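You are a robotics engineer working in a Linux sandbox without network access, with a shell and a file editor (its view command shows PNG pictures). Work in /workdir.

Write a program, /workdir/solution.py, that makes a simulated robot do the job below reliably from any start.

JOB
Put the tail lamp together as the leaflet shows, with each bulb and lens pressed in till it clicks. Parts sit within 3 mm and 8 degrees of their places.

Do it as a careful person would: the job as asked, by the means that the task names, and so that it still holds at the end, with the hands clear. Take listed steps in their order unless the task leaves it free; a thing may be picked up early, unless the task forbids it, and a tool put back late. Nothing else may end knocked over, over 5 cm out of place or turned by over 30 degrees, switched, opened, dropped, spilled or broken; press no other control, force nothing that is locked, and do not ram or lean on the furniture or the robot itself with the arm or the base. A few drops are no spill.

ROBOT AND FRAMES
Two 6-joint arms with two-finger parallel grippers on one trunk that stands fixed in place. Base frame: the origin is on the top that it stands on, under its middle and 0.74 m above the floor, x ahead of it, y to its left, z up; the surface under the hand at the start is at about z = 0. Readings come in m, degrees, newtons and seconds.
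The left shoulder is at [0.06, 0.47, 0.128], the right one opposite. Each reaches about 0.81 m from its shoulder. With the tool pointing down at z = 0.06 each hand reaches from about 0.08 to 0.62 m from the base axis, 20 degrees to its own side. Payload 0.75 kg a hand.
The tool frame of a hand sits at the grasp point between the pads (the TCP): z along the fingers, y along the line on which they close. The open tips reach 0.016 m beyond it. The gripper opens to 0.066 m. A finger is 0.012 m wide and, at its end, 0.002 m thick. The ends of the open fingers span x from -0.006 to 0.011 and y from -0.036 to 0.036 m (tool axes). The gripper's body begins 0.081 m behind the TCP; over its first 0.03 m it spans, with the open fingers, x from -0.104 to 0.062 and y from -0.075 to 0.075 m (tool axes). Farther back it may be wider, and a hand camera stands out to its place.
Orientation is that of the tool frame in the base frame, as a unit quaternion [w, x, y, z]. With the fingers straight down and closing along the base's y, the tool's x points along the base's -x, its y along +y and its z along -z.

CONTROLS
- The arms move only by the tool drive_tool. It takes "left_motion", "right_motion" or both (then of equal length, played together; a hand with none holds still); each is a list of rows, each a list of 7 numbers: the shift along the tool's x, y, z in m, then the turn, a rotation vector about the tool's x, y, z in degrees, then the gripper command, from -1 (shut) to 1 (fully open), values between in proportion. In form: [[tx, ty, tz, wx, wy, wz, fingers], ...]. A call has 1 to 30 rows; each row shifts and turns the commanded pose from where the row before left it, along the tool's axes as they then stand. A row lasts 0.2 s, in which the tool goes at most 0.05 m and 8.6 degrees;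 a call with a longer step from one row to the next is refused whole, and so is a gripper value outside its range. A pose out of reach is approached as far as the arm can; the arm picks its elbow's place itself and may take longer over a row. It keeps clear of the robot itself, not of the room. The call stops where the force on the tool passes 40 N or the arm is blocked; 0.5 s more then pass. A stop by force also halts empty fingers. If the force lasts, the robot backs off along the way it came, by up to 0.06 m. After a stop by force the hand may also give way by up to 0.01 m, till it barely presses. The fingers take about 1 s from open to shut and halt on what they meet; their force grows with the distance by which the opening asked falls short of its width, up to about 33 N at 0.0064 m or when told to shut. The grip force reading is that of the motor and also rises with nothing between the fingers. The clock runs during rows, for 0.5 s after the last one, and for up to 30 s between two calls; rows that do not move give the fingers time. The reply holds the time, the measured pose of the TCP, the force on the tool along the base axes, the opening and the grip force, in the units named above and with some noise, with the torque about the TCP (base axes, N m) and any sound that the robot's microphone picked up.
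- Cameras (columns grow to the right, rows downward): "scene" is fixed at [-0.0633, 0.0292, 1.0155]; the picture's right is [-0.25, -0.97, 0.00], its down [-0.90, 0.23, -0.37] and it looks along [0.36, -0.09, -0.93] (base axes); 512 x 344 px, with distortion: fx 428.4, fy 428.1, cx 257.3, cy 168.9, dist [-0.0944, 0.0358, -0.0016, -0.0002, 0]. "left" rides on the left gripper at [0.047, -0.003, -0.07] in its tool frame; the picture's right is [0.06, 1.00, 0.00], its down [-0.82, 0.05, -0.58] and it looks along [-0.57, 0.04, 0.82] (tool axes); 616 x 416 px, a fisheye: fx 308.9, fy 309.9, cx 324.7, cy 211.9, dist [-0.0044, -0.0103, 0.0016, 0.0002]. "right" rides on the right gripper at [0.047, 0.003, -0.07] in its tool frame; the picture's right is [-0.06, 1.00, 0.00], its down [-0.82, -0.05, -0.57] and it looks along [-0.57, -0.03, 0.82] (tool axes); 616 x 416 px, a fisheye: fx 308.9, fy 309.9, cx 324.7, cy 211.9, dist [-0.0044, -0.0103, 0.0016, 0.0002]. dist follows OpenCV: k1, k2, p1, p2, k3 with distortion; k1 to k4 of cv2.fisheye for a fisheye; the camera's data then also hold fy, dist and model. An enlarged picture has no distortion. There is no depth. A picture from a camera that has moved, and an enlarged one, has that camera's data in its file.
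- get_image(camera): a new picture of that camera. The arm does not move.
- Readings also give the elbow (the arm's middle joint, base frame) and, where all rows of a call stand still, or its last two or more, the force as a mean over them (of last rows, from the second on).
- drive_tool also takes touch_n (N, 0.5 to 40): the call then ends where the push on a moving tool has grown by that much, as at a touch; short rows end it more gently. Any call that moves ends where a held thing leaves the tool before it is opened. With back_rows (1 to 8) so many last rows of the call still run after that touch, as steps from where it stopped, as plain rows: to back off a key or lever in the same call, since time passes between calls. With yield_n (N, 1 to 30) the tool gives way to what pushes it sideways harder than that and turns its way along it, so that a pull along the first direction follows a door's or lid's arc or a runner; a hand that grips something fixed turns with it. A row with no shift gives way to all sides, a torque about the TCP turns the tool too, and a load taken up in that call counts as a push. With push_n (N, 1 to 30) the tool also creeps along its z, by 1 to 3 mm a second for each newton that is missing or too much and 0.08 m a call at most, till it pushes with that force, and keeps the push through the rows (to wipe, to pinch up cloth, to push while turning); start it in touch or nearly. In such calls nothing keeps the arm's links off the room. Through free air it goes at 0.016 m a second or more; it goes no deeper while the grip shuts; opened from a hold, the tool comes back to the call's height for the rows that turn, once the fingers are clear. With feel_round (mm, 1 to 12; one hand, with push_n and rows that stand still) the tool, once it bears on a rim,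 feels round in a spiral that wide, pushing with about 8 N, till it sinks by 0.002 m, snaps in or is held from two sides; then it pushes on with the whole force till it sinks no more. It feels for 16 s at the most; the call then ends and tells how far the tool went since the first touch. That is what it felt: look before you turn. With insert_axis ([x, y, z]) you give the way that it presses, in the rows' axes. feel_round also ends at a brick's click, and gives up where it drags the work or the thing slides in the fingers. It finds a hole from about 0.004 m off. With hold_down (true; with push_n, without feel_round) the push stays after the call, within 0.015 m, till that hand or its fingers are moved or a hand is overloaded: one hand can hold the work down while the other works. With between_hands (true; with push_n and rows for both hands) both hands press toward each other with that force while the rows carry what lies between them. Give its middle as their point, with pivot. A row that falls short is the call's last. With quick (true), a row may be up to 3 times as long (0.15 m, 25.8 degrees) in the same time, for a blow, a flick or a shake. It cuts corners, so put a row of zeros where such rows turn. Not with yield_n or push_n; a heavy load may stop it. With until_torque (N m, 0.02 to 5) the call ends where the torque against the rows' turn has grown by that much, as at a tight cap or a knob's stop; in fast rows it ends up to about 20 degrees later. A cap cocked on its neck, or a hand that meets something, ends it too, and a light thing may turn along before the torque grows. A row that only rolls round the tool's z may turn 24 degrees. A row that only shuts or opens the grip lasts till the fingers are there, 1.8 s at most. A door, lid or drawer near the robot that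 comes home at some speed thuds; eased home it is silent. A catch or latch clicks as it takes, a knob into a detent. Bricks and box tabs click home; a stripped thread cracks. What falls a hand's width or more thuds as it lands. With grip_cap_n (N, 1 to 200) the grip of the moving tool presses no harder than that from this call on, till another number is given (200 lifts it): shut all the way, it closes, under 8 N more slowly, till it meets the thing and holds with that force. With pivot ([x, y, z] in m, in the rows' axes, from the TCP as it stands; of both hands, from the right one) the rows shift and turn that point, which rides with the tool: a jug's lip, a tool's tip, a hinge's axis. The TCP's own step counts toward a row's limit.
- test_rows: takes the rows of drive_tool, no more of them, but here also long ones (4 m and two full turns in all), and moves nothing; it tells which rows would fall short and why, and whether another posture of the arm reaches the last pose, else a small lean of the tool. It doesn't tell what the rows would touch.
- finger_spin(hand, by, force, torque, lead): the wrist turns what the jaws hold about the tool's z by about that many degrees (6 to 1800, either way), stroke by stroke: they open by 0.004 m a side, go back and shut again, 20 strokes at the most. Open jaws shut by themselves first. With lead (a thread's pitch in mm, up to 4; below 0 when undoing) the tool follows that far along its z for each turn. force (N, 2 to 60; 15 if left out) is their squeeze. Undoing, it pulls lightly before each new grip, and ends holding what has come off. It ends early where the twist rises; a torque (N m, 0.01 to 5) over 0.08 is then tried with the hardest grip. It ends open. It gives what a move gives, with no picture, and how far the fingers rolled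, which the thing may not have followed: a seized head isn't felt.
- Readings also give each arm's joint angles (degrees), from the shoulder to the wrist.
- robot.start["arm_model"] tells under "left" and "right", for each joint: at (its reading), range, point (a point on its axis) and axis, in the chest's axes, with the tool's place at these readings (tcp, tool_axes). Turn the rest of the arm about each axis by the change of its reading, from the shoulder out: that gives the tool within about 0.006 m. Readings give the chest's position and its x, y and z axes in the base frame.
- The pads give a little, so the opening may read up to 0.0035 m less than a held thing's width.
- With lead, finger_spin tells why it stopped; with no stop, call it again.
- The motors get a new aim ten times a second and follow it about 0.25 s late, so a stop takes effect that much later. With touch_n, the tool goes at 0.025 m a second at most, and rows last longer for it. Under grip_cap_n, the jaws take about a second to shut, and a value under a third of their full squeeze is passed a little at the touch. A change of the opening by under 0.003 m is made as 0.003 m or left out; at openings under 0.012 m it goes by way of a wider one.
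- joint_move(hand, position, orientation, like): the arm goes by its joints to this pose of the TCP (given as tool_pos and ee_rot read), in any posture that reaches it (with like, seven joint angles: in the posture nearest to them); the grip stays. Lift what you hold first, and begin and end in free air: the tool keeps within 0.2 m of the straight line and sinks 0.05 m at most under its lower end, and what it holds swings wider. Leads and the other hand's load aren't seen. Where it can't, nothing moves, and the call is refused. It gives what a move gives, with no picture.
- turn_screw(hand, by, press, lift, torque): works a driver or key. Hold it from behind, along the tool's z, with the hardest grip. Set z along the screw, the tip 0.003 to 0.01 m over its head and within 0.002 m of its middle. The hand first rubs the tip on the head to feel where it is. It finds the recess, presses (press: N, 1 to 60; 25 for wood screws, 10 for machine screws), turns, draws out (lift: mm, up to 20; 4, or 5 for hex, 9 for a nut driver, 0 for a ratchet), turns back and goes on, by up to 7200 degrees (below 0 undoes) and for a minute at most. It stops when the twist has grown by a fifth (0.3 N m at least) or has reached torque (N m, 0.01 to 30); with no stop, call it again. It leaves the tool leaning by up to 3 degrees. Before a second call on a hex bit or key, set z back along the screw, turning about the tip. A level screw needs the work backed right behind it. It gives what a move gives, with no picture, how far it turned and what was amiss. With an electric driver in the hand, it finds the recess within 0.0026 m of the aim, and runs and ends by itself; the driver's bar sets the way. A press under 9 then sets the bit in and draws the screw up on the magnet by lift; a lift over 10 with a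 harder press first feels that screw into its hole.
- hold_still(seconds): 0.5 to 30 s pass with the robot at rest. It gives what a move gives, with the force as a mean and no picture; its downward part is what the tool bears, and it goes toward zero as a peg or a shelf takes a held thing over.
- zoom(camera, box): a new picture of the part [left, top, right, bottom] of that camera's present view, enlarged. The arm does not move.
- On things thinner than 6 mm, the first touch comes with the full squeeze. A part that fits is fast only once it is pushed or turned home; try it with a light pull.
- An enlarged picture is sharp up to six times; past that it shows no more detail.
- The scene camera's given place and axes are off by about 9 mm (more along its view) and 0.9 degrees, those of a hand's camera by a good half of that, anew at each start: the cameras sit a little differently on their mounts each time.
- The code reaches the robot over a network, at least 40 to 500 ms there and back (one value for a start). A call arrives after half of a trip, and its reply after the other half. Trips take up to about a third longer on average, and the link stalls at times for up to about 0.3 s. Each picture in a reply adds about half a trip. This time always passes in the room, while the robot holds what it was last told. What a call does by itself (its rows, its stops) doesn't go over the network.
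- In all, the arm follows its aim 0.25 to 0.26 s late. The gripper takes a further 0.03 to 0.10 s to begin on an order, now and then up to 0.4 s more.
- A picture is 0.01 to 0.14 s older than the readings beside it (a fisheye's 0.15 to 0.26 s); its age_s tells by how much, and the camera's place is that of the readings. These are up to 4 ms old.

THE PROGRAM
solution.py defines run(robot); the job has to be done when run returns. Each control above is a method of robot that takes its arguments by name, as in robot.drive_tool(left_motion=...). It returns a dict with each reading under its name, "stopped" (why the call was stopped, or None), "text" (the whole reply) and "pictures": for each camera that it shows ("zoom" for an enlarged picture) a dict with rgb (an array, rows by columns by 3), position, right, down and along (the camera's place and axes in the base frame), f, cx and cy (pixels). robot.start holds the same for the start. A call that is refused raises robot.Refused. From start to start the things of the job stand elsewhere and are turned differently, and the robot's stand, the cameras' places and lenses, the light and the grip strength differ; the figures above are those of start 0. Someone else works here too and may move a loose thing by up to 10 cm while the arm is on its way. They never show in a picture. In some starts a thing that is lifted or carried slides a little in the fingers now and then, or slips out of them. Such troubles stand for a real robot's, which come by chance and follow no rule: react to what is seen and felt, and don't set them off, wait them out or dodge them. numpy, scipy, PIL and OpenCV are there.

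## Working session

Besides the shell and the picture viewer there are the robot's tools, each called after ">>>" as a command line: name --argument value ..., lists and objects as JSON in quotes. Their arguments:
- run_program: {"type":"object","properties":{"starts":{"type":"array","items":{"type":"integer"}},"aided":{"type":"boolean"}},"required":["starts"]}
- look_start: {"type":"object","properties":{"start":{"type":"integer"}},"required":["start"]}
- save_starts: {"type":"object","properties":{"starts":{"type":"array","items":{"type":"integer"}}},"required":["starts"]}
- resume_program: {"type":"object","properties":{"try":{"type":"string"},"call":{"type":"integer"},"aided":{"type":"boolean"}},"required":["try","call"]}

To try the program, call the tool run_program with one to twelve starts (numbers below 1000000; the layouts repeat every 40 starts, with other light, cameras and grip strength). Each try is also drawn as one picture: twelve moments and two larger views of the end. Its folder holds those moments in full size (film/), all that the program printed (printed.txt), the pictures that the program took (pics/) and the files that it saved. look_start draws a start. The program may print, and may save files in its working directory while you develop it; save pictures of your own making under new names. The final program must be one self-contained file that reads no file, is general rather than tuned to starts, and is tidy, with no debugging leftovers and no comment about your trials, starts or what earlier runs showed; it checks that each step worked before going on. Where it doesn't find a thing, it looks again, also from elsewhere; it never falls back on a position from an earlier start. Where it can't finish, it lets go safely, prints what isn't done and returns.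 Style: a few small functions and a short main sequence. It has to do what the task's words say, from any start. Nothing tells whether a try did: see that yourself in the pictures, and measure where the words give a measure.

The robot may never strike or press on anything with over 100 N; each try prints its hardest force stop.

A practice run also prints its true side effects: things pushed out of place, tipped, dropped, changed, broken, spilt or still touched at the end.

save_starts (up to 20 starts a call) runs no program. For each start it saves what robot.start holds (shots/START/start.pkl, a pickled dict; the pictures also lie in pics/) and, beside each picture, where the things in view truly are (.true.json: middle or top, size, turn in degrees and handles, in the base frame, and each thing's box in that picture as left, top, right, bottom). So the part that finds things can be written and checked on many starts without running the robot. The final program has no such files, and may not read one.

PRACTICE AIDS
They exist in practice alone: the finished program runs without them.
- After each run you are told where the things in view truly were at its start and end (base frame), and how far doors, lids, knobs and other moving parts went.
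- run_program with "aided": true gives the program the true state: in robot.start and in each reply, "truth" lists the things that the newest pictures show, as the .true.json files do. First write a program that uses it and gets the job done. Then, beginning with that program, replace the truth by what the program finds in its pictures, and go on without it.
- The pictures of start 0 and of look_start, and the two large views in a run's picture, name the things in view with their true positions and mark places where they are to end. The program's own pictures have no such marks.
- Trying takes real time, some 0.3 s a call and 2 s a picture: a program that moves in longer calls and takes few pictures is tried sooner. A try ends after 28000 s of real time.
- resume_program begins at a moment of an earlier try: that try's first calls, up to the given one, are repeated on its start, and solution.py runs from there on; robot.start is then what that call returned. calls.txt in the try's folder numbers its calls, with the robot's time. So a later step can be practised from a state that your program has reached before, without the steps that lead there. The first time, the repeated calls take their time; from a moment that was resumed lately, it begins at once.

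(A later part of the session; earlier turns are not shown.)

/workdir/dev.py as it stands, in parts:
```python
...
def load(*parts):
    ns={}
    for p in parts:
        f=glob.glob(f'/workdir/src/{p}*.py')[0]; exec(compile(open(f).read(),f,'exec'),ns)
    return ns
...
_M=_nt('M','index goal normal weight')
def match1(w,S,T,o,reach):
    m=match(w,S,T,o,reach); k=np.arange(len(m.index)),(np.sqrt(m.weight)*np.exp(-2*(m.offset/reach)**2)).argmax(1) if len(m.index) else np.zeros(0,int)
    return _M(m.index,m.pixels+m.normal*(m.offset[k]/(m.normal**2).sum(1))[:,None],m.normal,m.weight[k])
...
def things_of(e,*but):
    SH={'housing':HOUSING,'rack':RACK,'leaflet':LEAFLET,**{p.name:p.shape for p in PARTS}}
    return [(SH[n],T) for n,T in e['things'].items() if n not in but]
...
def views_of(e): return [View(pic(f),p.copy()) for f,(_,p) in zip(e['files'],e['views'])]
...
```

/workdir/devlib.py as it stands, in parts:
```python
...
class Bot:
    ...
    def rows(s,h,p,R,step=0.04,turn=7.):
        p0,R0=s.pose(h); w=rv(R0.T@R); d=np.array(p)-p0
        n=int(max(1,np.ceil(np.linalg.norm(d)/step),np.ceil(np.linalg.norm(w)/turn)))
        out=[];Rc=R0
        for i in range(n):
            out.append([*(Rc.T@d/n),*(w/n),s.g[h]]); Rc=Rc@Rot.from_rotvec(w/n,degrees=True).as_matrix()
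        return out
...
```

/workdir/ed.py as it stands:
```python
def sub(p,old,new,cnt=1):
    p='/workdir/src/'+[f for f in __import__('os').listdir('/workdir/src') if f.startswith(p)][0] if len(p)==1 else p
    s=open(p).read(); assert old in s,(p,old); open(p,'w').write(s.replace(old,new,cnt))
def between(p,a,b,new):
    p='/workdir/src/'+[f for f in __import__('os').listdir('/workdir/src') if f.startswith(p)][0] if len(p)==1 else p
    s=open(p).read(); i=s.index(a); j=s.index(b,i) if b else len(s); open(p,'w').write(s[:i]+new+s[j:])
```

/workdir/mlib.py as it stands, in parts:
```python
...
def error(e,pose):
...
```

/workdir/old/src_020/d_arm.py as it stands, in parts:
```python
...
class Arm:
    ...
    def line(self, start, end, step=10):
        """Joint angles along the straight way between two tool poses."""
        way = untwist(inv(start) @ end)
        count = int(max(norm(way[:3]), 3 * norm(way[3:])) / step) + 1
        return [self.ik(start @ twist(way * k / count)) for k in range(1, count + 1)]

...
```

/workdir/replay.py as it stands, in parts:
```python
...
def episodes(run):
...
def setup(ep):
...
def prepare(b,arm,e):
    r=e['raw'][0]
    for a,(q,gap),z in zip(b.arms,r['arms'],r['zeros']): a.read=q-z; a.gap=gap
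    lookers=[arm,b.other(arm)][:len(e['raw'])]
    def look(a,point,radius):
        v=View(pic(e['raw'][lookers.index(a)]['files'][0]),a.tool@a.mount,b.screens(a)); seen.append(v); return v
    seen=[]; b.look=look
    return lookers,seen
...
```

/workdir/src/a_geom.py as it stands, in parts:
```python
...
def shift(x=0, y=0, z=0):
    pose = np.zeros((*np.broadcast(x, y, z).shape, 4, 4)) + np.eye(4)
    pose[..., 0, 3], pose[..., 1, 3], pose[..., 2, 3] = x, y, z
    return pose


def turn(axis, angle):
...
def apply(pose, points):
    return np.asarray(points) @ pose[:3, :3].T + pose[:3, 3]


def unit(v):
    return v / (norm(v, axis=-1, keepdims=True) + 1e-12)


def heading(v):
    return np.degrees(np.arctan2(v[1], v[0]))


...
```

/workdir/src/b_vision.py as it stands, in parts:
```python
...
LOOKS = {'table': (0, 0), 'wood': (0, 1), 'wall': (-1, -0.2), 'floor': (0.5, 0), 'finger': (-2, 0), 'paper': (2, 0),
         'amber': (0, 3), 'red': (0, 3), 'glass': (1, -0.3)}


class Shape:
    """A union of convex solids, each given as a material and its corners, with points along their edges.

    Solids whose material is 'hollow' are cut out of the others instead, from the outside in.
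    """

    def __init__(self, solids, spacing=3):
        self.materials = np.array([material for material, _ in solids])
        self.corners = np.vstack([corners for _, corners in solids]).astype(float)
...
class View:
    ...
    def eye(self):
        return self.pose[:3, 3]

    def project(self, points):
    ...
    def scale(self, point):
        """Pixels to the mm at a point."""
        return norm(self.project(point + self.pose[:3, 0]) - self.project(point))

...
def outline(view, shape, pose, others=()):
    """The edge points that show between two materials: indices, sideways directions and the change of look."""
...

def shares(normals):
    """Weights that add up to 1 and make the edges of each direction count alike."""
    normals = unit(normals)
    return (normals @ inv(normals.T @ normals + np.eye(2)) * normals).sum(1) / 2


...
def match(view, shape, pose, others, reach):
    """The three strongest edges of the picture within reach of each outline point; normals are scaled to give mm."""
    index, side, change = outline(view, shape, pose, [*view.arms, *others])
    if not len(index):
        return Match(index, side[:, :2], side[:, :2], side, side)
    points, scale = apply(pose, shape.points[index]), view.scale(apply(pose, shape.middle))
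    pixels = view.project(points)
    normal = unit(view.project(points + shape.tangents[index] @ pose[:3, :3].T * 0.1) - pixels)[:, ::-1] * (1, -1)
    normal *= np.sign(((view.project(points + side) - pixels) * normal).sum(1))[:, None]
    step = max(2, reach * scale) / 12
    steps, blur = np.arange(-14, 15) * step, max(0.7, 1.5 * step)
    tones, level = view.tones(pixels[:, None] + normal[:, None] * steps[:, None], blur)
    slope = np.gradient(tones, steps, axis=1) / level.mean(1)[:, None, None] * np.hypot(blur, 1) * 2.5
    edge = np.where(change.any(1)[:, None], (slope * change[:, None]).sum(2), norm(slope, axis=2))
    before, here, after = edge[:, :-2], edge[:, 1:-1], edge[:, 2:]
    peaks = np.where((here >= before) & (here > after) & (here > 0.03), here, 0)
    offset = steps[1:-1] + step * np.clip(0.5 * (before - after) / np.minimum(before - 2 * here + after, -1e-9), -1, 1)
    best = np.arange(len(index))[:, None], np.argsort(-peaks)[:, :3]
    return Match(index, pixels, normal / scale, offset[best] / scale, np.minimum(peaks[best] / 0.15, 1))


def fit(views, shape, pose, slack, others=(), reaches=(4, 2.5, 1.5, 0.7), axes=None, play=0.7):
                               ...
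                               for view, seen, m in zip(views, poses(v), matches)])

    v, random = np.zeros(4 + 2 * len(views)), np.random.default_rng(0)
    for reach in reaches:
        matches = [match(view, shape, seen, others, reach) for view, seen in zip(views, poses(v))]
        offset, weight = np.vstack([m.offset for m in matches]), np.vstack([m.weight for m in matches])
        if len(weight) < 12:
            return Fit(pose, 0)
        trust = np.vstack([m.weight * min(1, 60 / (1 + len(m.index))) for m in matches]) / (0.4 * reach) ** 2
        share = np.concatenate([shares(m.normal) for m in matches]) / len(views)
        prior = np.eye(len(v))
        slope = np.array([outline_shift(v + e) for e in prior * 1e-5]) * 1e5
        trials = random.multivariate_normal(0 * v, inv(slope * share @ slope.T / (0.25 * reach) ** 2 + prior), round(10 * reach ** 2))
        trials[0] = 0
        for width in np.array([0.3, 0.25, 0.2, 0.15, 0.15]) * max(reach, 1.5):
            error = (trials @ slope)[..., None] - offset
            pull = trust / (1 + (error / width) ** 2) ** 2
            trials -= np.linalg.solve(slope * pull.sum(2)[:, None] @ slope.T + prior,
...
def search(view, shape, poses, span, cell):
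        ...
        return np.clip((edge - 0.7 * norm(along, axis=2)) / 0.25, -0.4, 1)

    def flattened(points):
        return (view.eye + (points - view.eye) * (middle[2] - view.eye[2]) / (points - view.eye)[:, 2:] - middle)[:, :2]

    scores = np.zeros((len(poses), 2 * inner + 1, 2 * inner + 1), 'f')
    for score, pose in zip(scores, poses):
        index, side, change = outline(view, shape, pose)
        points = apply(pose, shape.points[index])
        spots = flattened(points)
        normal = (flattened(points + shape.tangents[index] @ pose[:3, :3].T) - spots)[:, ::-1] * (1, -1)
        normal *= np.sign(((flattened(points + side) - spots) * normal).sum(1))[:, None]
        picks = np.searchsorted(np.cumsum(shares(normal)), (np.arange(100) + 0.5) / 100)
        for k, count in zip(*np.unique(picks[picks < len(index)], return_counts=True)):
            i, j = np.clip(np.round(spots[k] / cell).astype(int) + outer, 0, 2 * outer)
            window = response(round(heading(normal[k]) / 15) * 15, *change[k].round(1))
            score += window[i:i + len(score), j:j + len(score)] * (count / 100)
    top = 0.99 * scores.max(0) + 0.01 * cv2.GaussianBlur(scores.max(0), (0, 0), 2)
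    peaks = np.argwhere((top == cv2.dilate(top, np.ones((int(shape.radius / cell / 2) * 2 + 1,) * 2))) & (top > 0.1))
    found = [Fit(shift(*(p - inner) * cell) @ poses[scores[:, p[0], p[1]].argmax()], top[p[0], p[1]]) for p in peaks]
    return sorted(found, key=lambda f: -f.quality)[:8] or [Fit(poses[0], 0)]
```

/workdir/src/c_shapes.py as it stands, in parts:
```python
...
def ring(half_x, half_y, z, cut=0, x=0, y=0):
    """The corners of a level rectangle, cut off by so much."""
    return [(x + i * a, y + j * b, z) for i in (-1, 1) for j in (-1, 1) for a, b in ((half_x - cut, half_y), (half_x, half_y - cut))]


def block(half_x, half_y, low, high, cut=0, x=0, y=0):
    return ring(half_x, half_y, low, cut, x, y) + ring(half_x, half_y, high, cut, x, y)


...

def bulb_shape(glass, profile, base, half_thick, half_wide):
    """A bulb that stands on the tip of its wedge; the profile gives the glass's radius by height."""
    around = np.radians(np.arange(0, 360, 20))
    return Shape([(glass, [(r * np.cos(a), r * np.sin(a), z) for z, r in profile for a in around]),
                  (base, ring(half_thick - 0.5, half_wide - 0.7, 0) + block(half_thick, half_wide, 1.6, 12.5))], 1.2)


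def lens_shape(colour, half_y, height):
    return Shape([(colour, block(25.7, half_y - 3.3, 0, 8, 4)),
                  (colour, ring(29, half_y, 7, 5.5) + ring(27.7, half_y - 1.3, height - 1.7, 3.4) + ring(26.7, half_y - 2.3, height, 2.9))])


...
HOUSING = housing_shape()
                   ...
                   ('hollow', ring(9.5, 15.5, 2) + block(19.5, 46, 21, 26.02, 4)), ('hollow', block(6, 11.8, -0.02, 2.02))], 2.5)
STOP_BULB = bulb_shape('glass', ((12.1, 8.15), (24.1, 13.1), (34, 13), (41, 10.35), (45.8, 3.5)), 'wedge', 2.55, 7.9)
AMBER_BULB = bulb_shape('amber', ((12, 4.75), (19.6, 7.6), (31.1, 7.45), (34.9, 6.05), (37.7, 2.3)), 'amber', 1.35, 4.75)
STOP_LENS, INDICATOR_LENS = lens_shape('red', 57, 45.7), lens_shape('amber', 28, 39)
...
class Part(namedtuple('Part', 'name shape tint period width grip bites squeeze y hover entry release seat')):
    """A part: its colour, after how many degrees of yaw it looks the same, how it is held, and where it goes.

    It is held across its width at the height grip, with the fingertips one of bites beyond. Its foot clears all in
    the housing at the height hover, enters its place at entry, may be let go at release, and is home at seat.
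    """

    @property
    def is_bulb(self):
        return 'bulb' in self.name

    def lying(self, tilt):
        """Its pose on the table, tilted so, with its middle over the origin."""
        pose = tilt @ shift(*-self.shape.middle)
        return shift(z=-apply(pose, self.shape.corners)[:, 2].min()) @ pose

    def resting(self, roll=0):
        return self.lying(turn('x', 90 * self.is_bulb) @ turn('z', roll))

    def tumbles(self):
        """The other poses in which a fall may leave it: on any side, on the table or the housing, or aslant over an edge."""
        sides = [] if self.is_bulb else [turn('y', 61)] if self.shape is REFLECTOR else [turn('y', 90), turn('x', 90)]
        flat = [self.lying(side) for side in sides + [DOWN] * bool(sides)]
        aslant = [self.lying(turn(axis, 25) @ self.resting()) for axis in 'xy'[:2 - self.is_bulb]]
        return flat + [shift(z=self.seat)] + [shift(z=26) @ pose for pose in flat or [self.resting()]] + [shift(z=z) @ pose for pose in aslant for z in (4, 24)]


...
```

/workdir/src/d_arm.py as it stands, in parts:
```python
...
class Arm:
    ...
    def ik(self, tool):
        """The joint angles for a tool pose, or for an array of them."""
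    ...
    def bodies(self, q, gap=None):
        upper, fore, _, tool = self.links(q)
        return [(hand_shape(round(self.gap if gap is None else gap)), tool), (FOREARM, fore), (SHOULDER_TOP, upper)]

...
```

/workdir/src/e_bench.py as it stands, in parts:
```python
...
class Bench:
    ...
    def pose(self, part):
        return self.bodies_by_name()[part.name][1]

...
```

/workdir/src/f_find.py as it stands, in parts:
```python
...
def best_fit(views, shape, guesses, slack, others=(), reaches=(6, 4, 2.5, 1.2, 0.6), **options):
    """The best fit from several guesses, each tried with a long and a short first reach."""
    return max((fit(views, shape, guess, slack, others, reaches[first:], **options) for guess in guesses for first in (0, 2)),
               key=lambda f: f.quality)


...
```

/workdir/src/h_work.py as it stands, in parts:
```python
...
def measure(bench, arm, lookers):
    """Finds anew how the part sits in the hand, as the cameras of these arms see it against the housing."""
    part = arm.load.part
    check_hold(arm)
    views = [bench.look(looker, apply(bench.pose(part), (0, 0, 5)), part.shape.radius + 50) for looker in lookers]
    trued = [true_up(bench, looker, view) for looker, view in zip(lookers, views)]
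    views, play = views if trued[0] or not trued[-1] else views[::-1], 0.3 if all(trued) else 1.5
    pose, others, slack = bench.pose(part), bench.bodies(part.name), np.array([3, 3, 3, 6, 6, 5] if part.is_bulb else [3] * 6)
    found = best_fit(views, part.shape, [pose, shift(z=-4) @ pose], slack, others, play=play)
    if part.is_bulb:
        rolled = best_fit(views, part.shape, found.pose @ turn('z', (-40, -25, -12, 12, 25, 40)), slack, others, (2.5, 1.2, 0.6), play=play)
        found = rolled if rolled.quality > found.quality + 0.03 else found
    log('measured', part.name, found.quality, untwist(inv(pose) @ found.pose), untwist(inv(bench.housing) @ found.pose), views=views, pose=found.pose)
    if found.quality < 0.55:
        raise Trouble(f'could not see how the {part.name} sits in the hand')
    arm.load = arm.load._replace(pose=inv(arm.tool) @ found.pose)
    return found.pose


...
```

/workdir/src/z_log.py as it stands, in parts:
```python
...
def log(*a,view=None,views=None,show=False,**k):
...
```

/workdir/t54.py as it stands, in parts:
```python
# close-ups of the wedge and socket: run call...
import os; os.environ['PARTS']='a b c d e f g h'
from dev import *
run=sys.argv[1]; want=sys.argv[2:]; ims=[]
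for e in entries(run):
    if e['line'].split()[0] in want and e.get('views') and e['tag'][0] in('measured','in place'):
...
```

```bash
cd /workdir && cat > t57.py <<'E'
# apparent wedge width in the watcher's view against the true roll
from replay import *
ims=[];rows=[]
for run in sorted(glob.glob('runs/033_*')):
  for ep in list(episodes(run[5:])):
    if not ep['ms'] or sys.argv[1] not in ep['ms'][0]['tag'][1]: continue
    b,arm,part=setup(ep)
    for e in ep['ms'][:2]:
        if len(e['raw'])<2: continue
        lookers,seen=prepare(b,arm,e); x=error(e,e['pose'])
        if x is None: continue
        v=views_of(e['raw'][1])[0]; v.pose=[p for c,p in e['views'] if c==e['raw'][1]['views'][0][0]][0]
        T=e['pose']@turn('z',-x[3]); s=apply(inv(T),v.eye)-(0,0,7); th=heading(s); el=np.degrees(np.arctan2(s[2],norm(s[:2])))
        side=T[:3,:3]@unit(np.array([-s[1],s[0],0])); u=np.arange(-12,12.01,.1); z=np.arange(-5,16,.1)
        up=unit(np.cross(apply(T,(0,0,7))-v.eye,side)); up*=np.sign(up@T[:3,2])
        P=apply(T,(0,0,0))+side*u[None,:,None]+up*z[:,None,None]
        im=cv2.remap(v.rgb,v.project(P).astype('f'),None,cv2.INTER_CUBIC)[::-1]
        tones,level=v.tones(v.project(P),.7); band=(z>4.5)&(z<7.5); prof=tones[band].mean(0)[:,1]; g=np.gradient(cv2.GaussianBlur(prof[None],(0,0),2)[0])
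        l,r=u[:120][g[:120].argmax()],u[120:][g[120:].argmin()]
        hx,hy=part.shape.corners[part.shape.corners[:,2]==1.6].max(0)[:2]
        w=2*(hy*abs(np.cos(np.radians(th)))+hx*abs(np.sin(np.radians(th))))
        t=(th+90)%180-90; rows.append((abs(t),r-l-w)); print(run[14:],e['line'].split()[0],'theta %.0f elev %.0f scale %.1f'%(t,el,v.scale(T[:3,3])),'seen %.1f model %.1f diff %.1f'%(r-l,w,r-l-w),'yaw err %.1f'%x[3])
        im=np.ascontiguousarray((255*(np.clip(im,0,255)[...,::-1]/255)**.7).astype(np.uint8)); cv2.putText(im,f"{run[14:]} {t:.0f} {r-l-w:.1f}",(3,14),0,.5,(0,255,255),1)
        for k in (l,r): cv2.line(im,(round((k+12)*10),95),(round((k+12)*10),105),(0,255,0))
        if e is ep['ms'][0]: ims.append(im)
while len(ims)%6: ims.append(0*ims[0])
cv2.imwrite('v/a.png',np.vstack([np.hstack(ims[i:i+6]) for i in range(0,len(ims),6)]))
E
python3 t57.py amber | sort -k4 -n | awk 'NR%2==0'
```

```text
31 482 theta -72 elev 22 scale 3.2 seen 12.9 model 5.5 diff 7.4 yaw err -7.8
26 253 theta -56 elev 23 scale 3.7 seen 8.4 model 7.5 diff 0.9 yaw err -12.7
28 278 theta -51 elev 29 scale 3.6 seen 8.4 model 8.1 diff 0.3 yaw err -3.8
31 593 theta -48 elev 19 scale 3.8 seen 8.6 model 8.4 diff 0.2 yaw err -2.2
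26 354 theta -47 elev 10 scale 3.8 seen 8.7 model 8.5 diff 0.2 yaw err -1.6
31 588 theta -47 elev 19 scale 3.7 seen 8.7 model 8.5 diff 0.2 yaw err -0.6
7 759 theta -47 elev 23 scale 3.7 seen 8.6 model 8.5 diff 0.1 yaw err -0.8
8 299 theta -47 elev 32 scale 3.6 seen 6.7 model 8.4 diff -1.7 yaw err -1.3
23 259 theta -45 elev 29 scale 3.2 seen 9.0 model 8.6 diff 0.4 yaw err -2.6
7 432 theta -44 elev 20 scale 3.3 seen 7.1 model 8.7 diff -1.6 yaw err -1.4
8 302 theta -44 elev 34 scale 3.6 seen 7.0 model 8.7 diff -1.7 yaw err -0.6
7 377 theta -39 elev 21 scale 3.2 seen 7.0 model 9.1 diff -2.1 yaw err -0.4
8 232 theta 30 elev 36 scale 3.6 seen 8.6 model 9.6 diff -1.0 yaw err -7.7
30 337 theta 33 elev 31 scale 3.6 seen 3.1 model 9.4 diff -6.3 yaw err 0.2
14 540 theta 44 elev 24 scale 3.7 seen 7.1 model 8.7 diff -1.6 yaw err 3.2
25 295 theta 45 elev 23 scale 3.7 seen 7.0 model 8.7 diff -1.7 yaw err 1.8
23 303 theta 46 elev 34 scale 3.7 seen 8.9 model 8.5 diff 0.4 yaw err -0.3
24 186 theta 46 elev 30 scale 3.7 seen 6.9 model 8.5 diff -1.6 yaw err 1.7
28 182 theta 46 elev 32 scale 3.6 seen 6.8 model 8.5 diff -1.7 yaw err 1.0
28 345 theta 46 elev 24 scale 3.6 seen 6.8 model 8.6 diff -1.8 yaw err 1.0
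17 330 theta 47 elev 25 scale 3.2 seen 6.9 model 8.5 diff -1.6 yaw err 2.4
24 360 theta 47 elev 20 scale 3.2 seen 8.8 model 8.5 diff 0.3 yaw err 1.4
25 236 theta 48 elev 33 scale 3.7 seen 6.6 model 8.4 diff -1.8 yaw err 1.3
24 271 theta 51 elev 19 scale 3.2 seen 4.2 model 8.1 diff -3.9 yaw err -14.0
14 396 theta 54 elev 21 scale 3.2 seen 5.9 model 7.7 diff -1.8 yaw err -0.4
14 400 theta 57 elev 22 scale 3.2 seen 5.6 model 7.5 diff -1.9 yaw err 13.7
17 437 theta 59 elev 19 scale 3.3 seen 5.1 model 7.2 diff -2.1 yaw err 2.0
17 442 theta 61 elev 22 scale 3.3 seen 4.9 model 7.0 diff -2.1 yaw err 1.5
25 230 theta 61 elev 33 scale 3.6 seen 7.2 model 7.0 diff 0.2 yaw err 3.5
```

View /workdir/v/a.png

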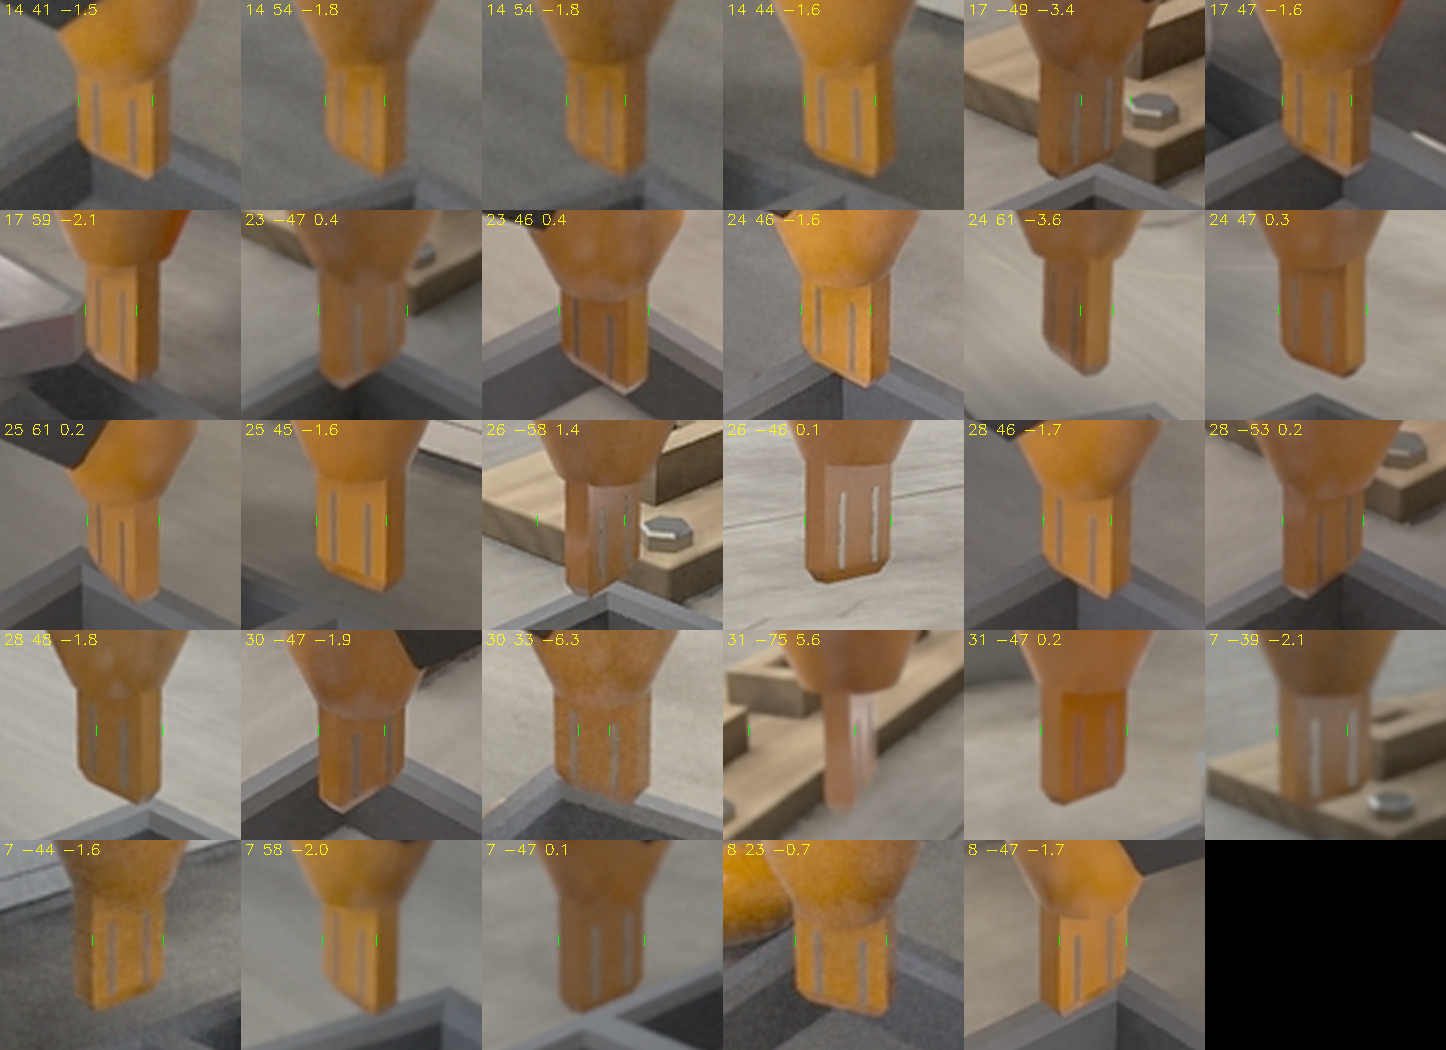

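```bash
cd /workdir && cat ed.py && cat > t58.py <<'E'
# mean rectified profile of the wedge's broad face: where are the wires, and the edges?
from replay import *
A=[]
for run in sorted(glob.glob('runs/033_*')):
  for ep in list(episodes(run[5:])):
    if not ep['ms'] or sys.argv[1] not in ep['ms'][0]['tag'][1]: continue
    for e in ep['ms'][:4]:
        x=error(e,e['pose'])
        if len(e['raw'])<2 or x is None or abs(x[3])>2.1 or e['low'] or e['pose'][2,3]<45: continue
        v=views_of(e['raw'][1])[0]; v.pose=[p for c,p in e['views'] if c==e['raw'][1]['views'][0][0]][0]
        T=e['pose']@turn('z',-x[3]); s=apply(inv(T),v.eye); hx=e['part'].shape.corners[e['part'].shape.corners[:,2]==1.6].max(0)[0]
        y=np.arange(-12,12.01,.05)*np.sign(s[1]); z=np.arange(-4,16,.05)
        P=apply(T,np.stack(np.broadcast_arrays(hx*np.sign(s[0]),y[None],z[:,None]),-1))
        im=cv2.remap(v.rgb,v.project(P).astype('f'),None,cv2.INTER_CUBIC)[::-1]; A.append(im/im[150:250,200:280].mean()*110)
im=np.mean(A,0); print(len(A)); g=im[140:220].mean(0); w=(g[:,0]-g[:,2])/g.sum(1)
for k in range(40,440,8): print('%.1f:%.2f'%(k*.05-12,w[k]),end=' ')
im=np.ascontiguousarray(np.clip(im[...,::-1],0,255).astype(np.uint8))
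for k in range(0,481,20): cv2.line(im,(k,0),(k,14 if k==240 else 6),(0,255,0))
for k in range(0,400,20): cv2.line(im,(0,k),(14 if k==320 else 6,k),(0,255,0))
cv2.imwrite(sys.argv[2],cv2.resize(im,None,fx=1.5,fy=1.5))
E
python3 t58.py amber v/1.png; python3 t58.py 'stop bulb' v/2.png; python3 -c "
import cv2,numpy as np
cv2.imwrite('v/a.png',np.hstack([cv2.imread(f'v/{n}.png') for n in '12']))"
```

```text
def sub(p,old,new,cnt=1):
    p='/workdir/src/'+[f for f in __import__('os').listdir('/workdir/src') if f.startswith(p)][0] if len(p)==1 else p
    s=open(p).read(); assert old in s,(p,old); open(p,'w').write(s.replace(old,new,cnt))
def between(p,a,b,new):
    p='/workdir/src/'+[f for f in __import__('os').listdir('/workdir/src') if f.startswith(p)][0] if len(p)==1 else p
    s=open(p).read(); i=s.index(a); j=s.index(b,i) if b else len(s); open(p,'w').write(s[:i]+new+s[j:])
38
-10.0:0.08 -9.6:0.07 -9.2:0.07 -8.8:0.07 -8.4:0.07 -8.0:0.07 -7.6:0.07 -7.2:0.07 -6.8:0.07 -6.4:0.07 -6.0:0.07 -5.6:0.08 -5.2:0.11 -4.8:0.20 -4.4:0.30 -4.0:0.37 -3.6:0.37 -3.2:0.33 -2.8:0.26 -2.4:0.24 -2.0:0.29 -1.6:0.35 -1.2:0.40 -0.8:0.43 -0.4:0.43 0.0:0.43 0.4:0.43 0.8:0.42 1.2:0.39 1.6:0.33 2.0:0.26 2.4:0.25 2.8:0.30 3.2:0.36 3.6:0.41 4.0:0.43 4.4:0.43 4.8:0.41 5.2:0.43 5.6:0.43 6.0:0.40 6.4:0.35 6.8:0.29 7.2:0.21 7.6:0.14 8.0:0.09 8.4:0.07 8.8:0.06 9.2:0.06 9.6:0.05 19
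-10.0:0.06 -9.6:0.06 -9.2:0.06 -8.8:0.05 -8.4:0.04 -8.0:0.03 -7.6:0.03 -7.2:0.03 -6.8:0.03 -6.4:0.03 -6.0:0.03 -5.6:0.03 -5.2:0.03 -4.8:0.03 -4.4:0.03 -4.0:0.03 -3.6:0.03 -3.2:0.03 -2.8:0.03 -2.4:0.03 -2.0:0.03 -1.6:0.03 -1.2:0.04 -0.8:0.04 -0.4:0.04 0.0:0.04 0.4:0.04 0.8:0.04 1.2:0.04 1.6:0.04 2.0:0.04 2.4:0.04 2.8:0.04 3.2:0.04 3.6:0.04 4.0:0.04 4.4:0.04 4.8:0.04 5.2:0.04 5.6:0.04 6.0:0.04 6.4:0.04 6.8:0.04 7.2:0.04 7.6:0.04 8.0:0.04 8.4:0.04 8.8:0.05 9.2:0.05 9.6:0.05 
```

View /workdir/v/a.png

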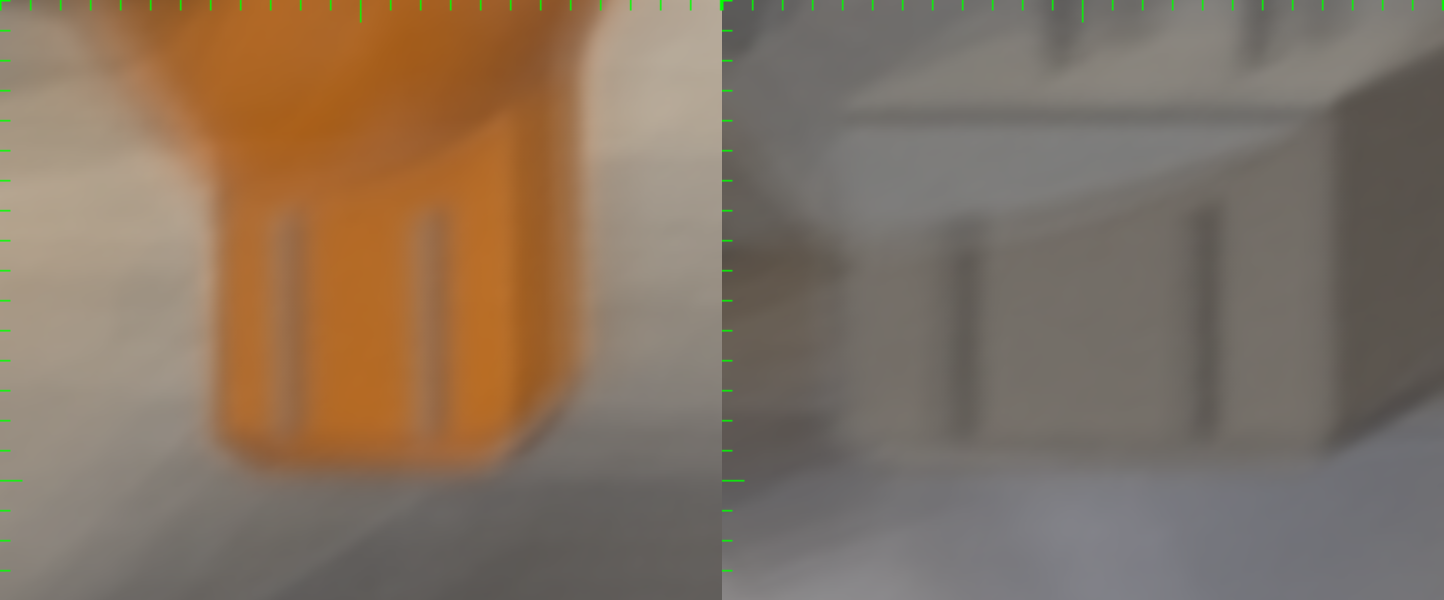

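```bash
cd /workdir && python3 - <<'E'
from ed import *
sub('b',"'amber': (0, 3), 'red'","'amber': (0, 3), 'amber side': (0, 3), 'wire': (0, 0), 'red'")
sub('b',"""        \"\"\"Pixels to the mm at a point.\"\"\"
        return norm(self.project(point + self.pose[:3, 0]) - self.project(point))""","""        \"\"\"Pixels to the mm at a point, or at each of several.\"\"\"
        return norm(self.project(point + self.pose[:3, 0]) - self.project(point), axis=-1)""")
between('b','def shares(normals)','def match','''def shares(normals, sizes=1):
    """Weights that add up to 1 and make the edges of each direction count alike."""
    normals = unit(normals) * np.sqrt(sizes)
    return (normals @ inv(normals.T @ normals + np.eye(2)) * normals).sum(1) / 2


Match = namedtuple('Match', 'index pixels normal offset weight size')
Fit = namedtuple('Fit', 'pose quality')


''')
sub('b','''    """The three strongest edges of the picture within reach of each outline point; normals are scaled to give mm."""''','''    """The three strongest edges of the picture within reach of each outline point.

    Normals are scaled to give mm, and size is how much of the outline's length in the picture a point stands for.
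    """''')
sub('b',"side[:, :2], side, side)","side[:, :2], side, side, side[:, :1])")
sub('b',"""    points, scale = apply(pose, shape.points[index]), view.scale(apply(pose, shape.middle))
    pixels = view.project(points)
    normal = unit(view.project(points + shape.tangents[index] @ pose[:3, :3].T * 0.1) - pixels)[:, ::-1] * (1, -1)
""","""    points = apply(pose, shape.points[index])
    pixels = view.project(points)
    tangent = view.project(points + shape.tangents[index] @ pose[:3, :3].T * 0.1) - pixels
    size, normal = norm(tangent, axis=1, keepdims=True), unit(tangent)[:, ::-1] * (1, -1)
    scale = np.average(view.scale(points), weights=size[:, 0])
""")
sub('b',"np.minimum(peaks[best] / 0.15, 1))","np.minimum(peaks[best] / 0.15, 1), size / size.mean())")
sub('b',"trust = np.vstack([m.weight * min(1, 60 / (1 + len(m.index))) for m in matches])","trust = np.vstack([m.weight * m.size * min(1, TRUST / (1 + len(m.index))) for m in matches])")
sub('b',"shares(m.normal) for","shares(m.normal, m.size) for")
sub('b',"class Shape:","import os\nENV=lambda k,d:eval(os.environ.get(k,repr(d)))\nTRUST=ENV('TRUST',60)\nclass Shape:")
between('c','def bulb_shape','def lens_shape','''def bulb_shapes(glass, profile, base, half_thick, half_wide):
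    """A bulb that stands on the tip of its wedge, plain and in detail; the profile gives the glass's radius by height."""
    def turned_glass(rings):
        return [(r * np.cos(a), r * np.sin(a), z) for z, r in rings for a in np.radians(np.arange(0, 360, 20))]

    def wedge(grow_x, grow_y):
        return ring(half_thick - 0.5 + grow_x, half_wide - 0.7 + grow_y, 0) + block(half_thick + grow_x, half_wide + grow_y, 1.6, 12.5)

    wires = [('wire', block(half_thick + 0.04, 0.45, 1.6, 9.2, y=s * 0.49 * half_wide)) for s in (-1, 1)]
    return (Shape([(glass, turned_glass(profile)), (base, wedge(0, 0))], 1.2),
            Shape([(glass, turned_glass(profile[1:])), (ENV('NECK','neck'), turned_glass(profile[:2])), (base, wedge(0, 0)), (base + ' side', wedge(-0.02, 0.02)), *wires], 1.2))


''')
sub('c',"STOP_BULB = bulb_shape(","STOP_BULB, FINE_STOP_BULB = bulb_shapes(")
sub('c',"AMBER_BULB = bulb_shape(","AMBER_BULB, FINE_AMBER_BULB = bulb_shapes(")
sub('c',"'amber', 1.35, 4.75)","'amber', 1.25, 4.9)")
sub('c',"    def lying(self, tilt):","""    @property
    def fine_shape(self):
        return {STOP_BULB: FINE_STOP_BULB, AMBER_BULB: FINE_AMBER_BULB}.get(self.shape, self.shape)

    def lying(self, tilt):""")
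between('h',"    pose, others, slack = bench.pose(part), bench.bodies(part.name), np.array([3, 3, 3, 6, 6, 5]","    log('measured'","""    pose, others, slack = bench.pose(part), bench.bodies(part.name), np.array([1, 1, 2, 0.05, 0.05, 4 if part.is_bulb else 0.05])
    found = best_fit(views, part.shape, shift(z=np.arange(0, -22, -5)) @ pose, slack, others, (4, 2, 1), play=play)
    found = best_fit(views, part.fine_shape, found.pose @ turn('z', range(-30, 31, 10) if part.is_bulb else [0]), slack, others, (1.2, 0.6), play=play)
    knocked = best_fit(views, part.fine_shape, [found.pose, pose], np.array([3, 3, 3, 6, 6, 5]), others, play=play)
    log('knocked', found.quality, knocked.quality)
    found = knocked if knocked.quality > found.quality + ENV('MARGIN',0.05) else found
""")
sub('f',"for guess in guesses for first in (0, 2)),","for guess in guesses for first in (0, 2)[:len(reaches) // 2]),")
E
grep -n "reaches\|best_fit(" src/f_find.py src/h_work.py | cut -c1-200; time N=3 python3 replay.py a '033_*' "amber"
```

```text
src/f_find.py:18:def best_fit(views, shape, guesses, slack, others=(), reaches=(6, 4, 2.5, 1.2, 0.6), **options):
src/f_find.py:20:    return max((fit(views, shape, guess, slack, others, reaches[first:], **options) for guess in guesses for first in (0, 2)[:len(reaches) // 2]),
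src/f_find.py:34:    found = best_fit([view], shape, guesses, np.array([3, 3, 8, 0.3, 0.3, 0.3]), axes=camera)
src/f_find.py:73:    found = best_fit([view], HOUSING, guesses, np.array([2.5, 2.5, 2.5, 0.6, 0.6, 0.6]), bench.bodies('housing'),
src/f_find.py:122:                  for found in [best_fit([view], part.shape, [place.pose], FREE, bench.bodies(part.name))]]
src/f_find.py:136:    fits = [best_fit(views, part.shape, [pose], slack, others, play=1) for pose in poses]
src/f_find.py:139:    fits = [best_fit(views, part.shape, [found.pose @ turn('z', yaw)], slack, others, (2.5, 1.2, 0.6), play=1) for yaw in yaws]
src/h_work.py:34:    alone = best_fit([view], part.shape, [before], slack, bench.bodies(part.name))
src/h_work.py:92:    found = best_fit(views, part.shape, shift(z=np.arange(0, -22, -5)) @ pose, slack, others, (4, 2, 1), play=play)
src/h_work.py:93:    found = best_fit(views, part.fine_shape, found.pose @ turn('z', range(-30, 31, 10) if part.is_bulb else [0]), slack, others, (1.2, 0.6), play=play)
src/h_work.py:94:    knocked = best_fit(views, part.fine_shape, [found.pose, pose], np.array([3, 3, 3, 6, 6, 5]), others, play=play)
src/h_work.py:110:        if not all(arm.reaches(q) and clearance(arm.bodies(q), bench.obstacles(arm)) > -3 for q in path):
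src/h_work.py:149:    found = best_fit([view], part.shape, [bench.pose(part)], np.array([1, 1, 2, 2, 2, 2]), bench.bodies(part.name))
amber bulb low0 old n 87 lat  0.6  1.3  3.6 | z  0.4  1.1  3.4 | yaw  1.6 10.9 17.5 | tilt  0.7  2.2  6.8 
amber bulb low0 new n 87 lat  0.6  1.2  3.8 | z  0.3  1.0  2.5 | yaw  1.2  5.9 32.0 | tilt  0.5  1.3  9.5 | t 4.2
real	3m9.879s
user	6m0.047s
sys	0m1.970s
```

```bash
cd /workdir && cat > t56.py <<'E'
from mlib import *
R=pickle.load(open(f'/tmp/replay_{sys.argv[1]}.pkl','rb')); lim=float(sys.argv[2]) if len(sys.argv)>2 else 1.2
for ep in R:
    bad=[m for m in ep if m['new'] is not None and (norm(m['new'][:2])>lim or abs(m['new'][3])>4 or abs(m['new'][4])>2 or abs(m['new'][2])>1.6)]
    for m in ep if bad else ():
        if m['new'] is not None: print(m['run'][9:],m['call'],m['part'][-10:],m['low'],'blind',m['blind'].round(1) if m['blind'] is not None else '','new',m['new'].round(1),'trued',[round(l[1],2) for l in m['logs'] if l[0]=='trued'],[np.round(l[1:],2) for l in m['logs'] if l[0]=='knocked'][0])
    if bad: print()
E
python3 t56.py a | tr -s ' '
```

```text
14 229 amber bulb 0 blind [-0.8 0.2 -0.9 0.8 -0.7] new [-0.8 0. -0.4 -1.9 -0.9] trued [0.84, 0.8] [0.88 0.84]
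14 232 amber bulb 0 blind [-0.6 0.7 -0.6 -2.1 0.2] new [-0.2 0.9 -0.6 5.3 0.1] trued [0.73, 0.82] [0.8 0.83]
14 238 amber bulb 0 blind [-0.4 0.9 -0. 5.1 0.7] new [-0.2 0.8 0.1 1.1 0.7] trued [0.77, 0.81] [0.81 0.82]

14 307 amber bulb 0 blind [-0.3 1.2 -0.5 -2.3 0.5] new [ 0.1 1.5 -0.1 0.7 0.2] trued [0.83, 0.8] [0.85 0.87]
14 311 amber bulb 0 blind [ 0.2 1.4 -0.8 1.5 -0.2] new [ 0.4 1.2 -0.6 1.2 -0.2] trued [0.78, 0.81] [0.82 0.84]
14 317 amber bulb 0 blind [0.4 1.2 0.1 0.4 0.4] new [0.2 1.2 0.3 1.4 0.3] trued [0.79, 0.83] [0.85 0.83]

17 267 amber bulb 0 blind [ 0.8 1.1 -1. -2.2 -0.2] new [ 0.2 0.3 -0. -2.3 0.2] trued [0.83, 0.81] [0.74 0.74]
17 270 amber bulb 0 blind [-0.3 0.5 0.4 -2.4 0.6] new [ -0.4 0.8 -0.3 -32. 0.4] trued [0.81, 0.83] [0.78 0.79]
17 273 amber bulb 0 blind [ 0.4 0. 0.3 -31.8 -0.2] new [ 0.3 -0. 0.5 -0.5 -0. ] trued [0.82, 0.83] [0.77 0.79]

17 330 amber bulb 0 blind [ 1.1 -0.4 0.7 1.6 -0.6] new [-0. 0.1 1.1 -0.4 -0.5] trued [0.76, 0.64] [0.67 0.68]
17 334 amber bulb 0 blind [ 0.3 0.4 1.1 -0.7 0.7] new [0.7 0.6 2. 1.4 0.7] trued [0.85, 0.66] [0.77 0.8 ]
17 340 amber bulb 0 blind [1. 0.4 1.7 1.6 0.8] new [ 0.9 0.2 1.3 -1.2 0.7] trued [0.82, 0.69] [0.79 0.79]

17 437 amber bulb 0 blind [ 1.3 -0.9 0.8 0.6 -0.7] new [ 0. -0.2 0.7 0.7 -0.4] trued [0.8, 0.68] [0.71 0.71]
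17 442 amber bulb 0 blind [-0.6 -0.3 -0.1 0.6 -0.4] new [-0.2 0.2 0.3 0.8 -0.2] trued [0.75, 0.69] [0.69 0.71]
17 447 amber bulb 0 blind [-0. 0. 1. 1.4 0.3] new [ 0.2 -0.2 0.9 -17.2 0.2] trued [0.77, 0.71] [0.75 0.75]

24 186 amber bulb 0 blind [-0.3 -0.5 0.4 1.6 -0.4] new [-0.2 -0.2 1. 6.8 -0.7] trued [0.83, 0.8] [0.81 0.85]
24 189 amber bulb 0 blind [-0.3 0.4 0.9 6.2 1.3] new [-0.2 0.9 0.5 2.8 1. ] trued [0.81, 0.82] [0.83 0.84]
24 195 amber bulb 0 blind [ 0.2 0.6 0.2 2.4 -1. ] new [ 0.1 0.4 -0.1 0.6 -1.2] trued [0.81, 0.78] [0.83 0.84]

24 266 amber bulb 0 blind [-0.7 1.5 -3.6 -1.2 -0.1] new [ 0.4 3.8 1.9 -10.7 -0.1] trued [0.82, 0.75] [0.77 0.76]
24 271 amber bulb 0 blind [ 1.7 1.7 1.1 -10.2 0. ] new [ 0.8 0.9 1.1 -27.8 -0.6] trued [0.77, 0.76] [0.75 0.74]
24 277 amber bulb 0 blind [ 0.9 1.5 1.1 -28. -0.4] new [-0.1 -0.1 0. -1.9 -0.6] trued [0.85, 0.76] [0.78 0.79]

24 360 amber bulb 0 blind [-1.1 -0. -0.7 1.8 -0.8] new [ 0.4 0.8 0.1 0.8 -0.7] trued [0.63, 0.7] [0.87 0.85]
24 363 amber bulb 0 blind [0.2 1.1 0.4 0.4 0. ] new [ 0.7 1.3 0.6 -0.3 -0. ] trued [0.69, 0.76] [0.84 0.83]
24 369 amber bulb 0 blind [ 1. 0.7 0.2 -0.6 -0.2] new [ 0.4 -0.3 0.2 -1.8 0. ] trued [0.71, 0.74] [0.84 0.86]

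28 182 amber bulb 0 blind [ 0.7 0.5 -1.5 1. 1. ] new [ 0.1 0.7 -0.9 1.2 3. ] trued [0.81, 0.79] [0.85 0.9 ]
28 185 amber bulb 0 blind [ 0.1 1.2 -0.9 1. 2.3] new [ 0.5 1.2 -0.9 1.5 2.1] trued [0.82, 0.79] [0.87 0.87]
28 189 amber bulb 0 blind [-0.3 0.4 -1.1 1.5 2.9] new [-0.1 0.3 -0.9 11.3 2.9] trued [0.84, 0.76] [0.84 0.88]

28 274 amber bulb 0 blind [-0.6 1.5 -0.4 -8.2 -0.4] new [-0.5 1. -0.4 1.5 -0.4] trued [0.79, 0.8] [0.81 0.84]
28 278 amber bulb 0 blind [0.2 0.2 0.4 1.9 0.3] new [-0. 0.6 -0.1 -5. 0.5] trued [0.82, 0.8] [0.85 0.82]
28 282 amber bulb 0 blind [-0. 0.9 -0.1 -5.3 0.1] new [ 0. 0. 0.2 -1.3 -0.1] trued [0.84, 0.79] [0.85 0.87]

31 478 amber bulb 0 blind [ -5.8 -1.3 -0.4 -13.3 -0.2] new [ 0.8 -1.3 2.5 -14.6 9.5] trued [0.77, 0.79] [0.68 0.73]
31 482 amber bulb 0 blind [ 1. -1.6 2.2 -15.3 8.8] new [ 0.4 -1. 1.3 18.6 8.7] trued [0.79, 0.79] [0.78 0.79]
31 488 amber bulb 0 blind [-1.2 -1.1 0.8 18.8 9.2] new [-0.4 -1.4 0.9 18.9 9.2] trued [0.79, 0.77] [0.78 0.81]

7 617 amber bulb 0 blind [ 0.7 0.7 -0.3 0.1 0.3] new [ 0.2 0.3 -0.1 0. 0.2] trued [0.84, 0.83] [0.81 0.82]
7 622 amber bulb 0 blind [-0.5 0.5 -0.1 -0.6 0.4] new [-1. 0.6 -0.1 2.9 0.4] trued [0.85, 0.83] [0.85 0.85]
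7 626 amber bulb 0 blind [-0.9 0.8 0.3 3. -0.6] new [-0.4 0.6 0.3 5.3 -0.5] trued [0.91, 0.83] [0.81 0.84]
```

```bash
cd /workdir && cat > t59.py <<'E'
# overlays for replay results: name start:call ...
from replay import *
R={(m['run'].split('start')[1],m['call']):m for ep in pickle.load(open(f'/tmp/replay_{sys.argv[1]}.pkl','rb')) for m in ep}; ims=[]
for spec in sys.argv[2:]:
    s,c=spec.split(':'); m=R[s,int(c)]
    ep,e=[(ep,e) for ep in list(episodes(m['run'])) for e in ep['ms'] if e['line'].split()[0]==c][0]
    b,arm,part=setup(ep); lookers,seen=prepare(b,arm,e)
    for a,r,P in zip(lookers,e['raw'],m['views']): a.zero=a.ik(P@inv(a.mount))-a.read
    for a in lookers:
        v=b.look(a,0,0); p=apply(m['pose'],(0,0,12)); c0=v.project(p); r=v.scale(p)*(part.shape.radius+6); size=400; k=size/2/r
        M=np.array([[k,0,size/2-c0[0]*k],[0,k,size/2-c0[1]*k]])
        im=cv2.warpAffine((255*(v.rgb[...,::-1]/255)**.7).astype(np.uint8),M,(size,size),flags=cv2.INTER_CUBIC); raw=im.copy()
        for SS,T,o in ((part.fine_shape,m['pose'],things_of(e,e['tag'][1])),(HOUSING,e['things']['housing'],things_of(e,'housing'))):
            i,_,ch=outline(v,SS,T,v.arms+o)
            for q,kk in zip(v.project(apply(T,SS.points[i])),ch): cv2.circle(im,tuple(((M@np.r_[q,1])*8).round().astype(int)),8,(0,255,0) if kk.any() else (255,0,255),-1,cv2.LINE_AA,3)
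        cv2.putText(raw,spec,(5,20),0,.6,(0,255,255),2); ims+=[raw,im]
while len(ims)%4: ims.append(0*ims[0])
cv2.imwrite('v/a.png',np.vstack([np.hstack(ims[i:i+4]) for i in range(0,len(ims),4)]))
E
python3 t59.py a 17:270 17:447 24:271 31:478
```

```text
(no output)
```

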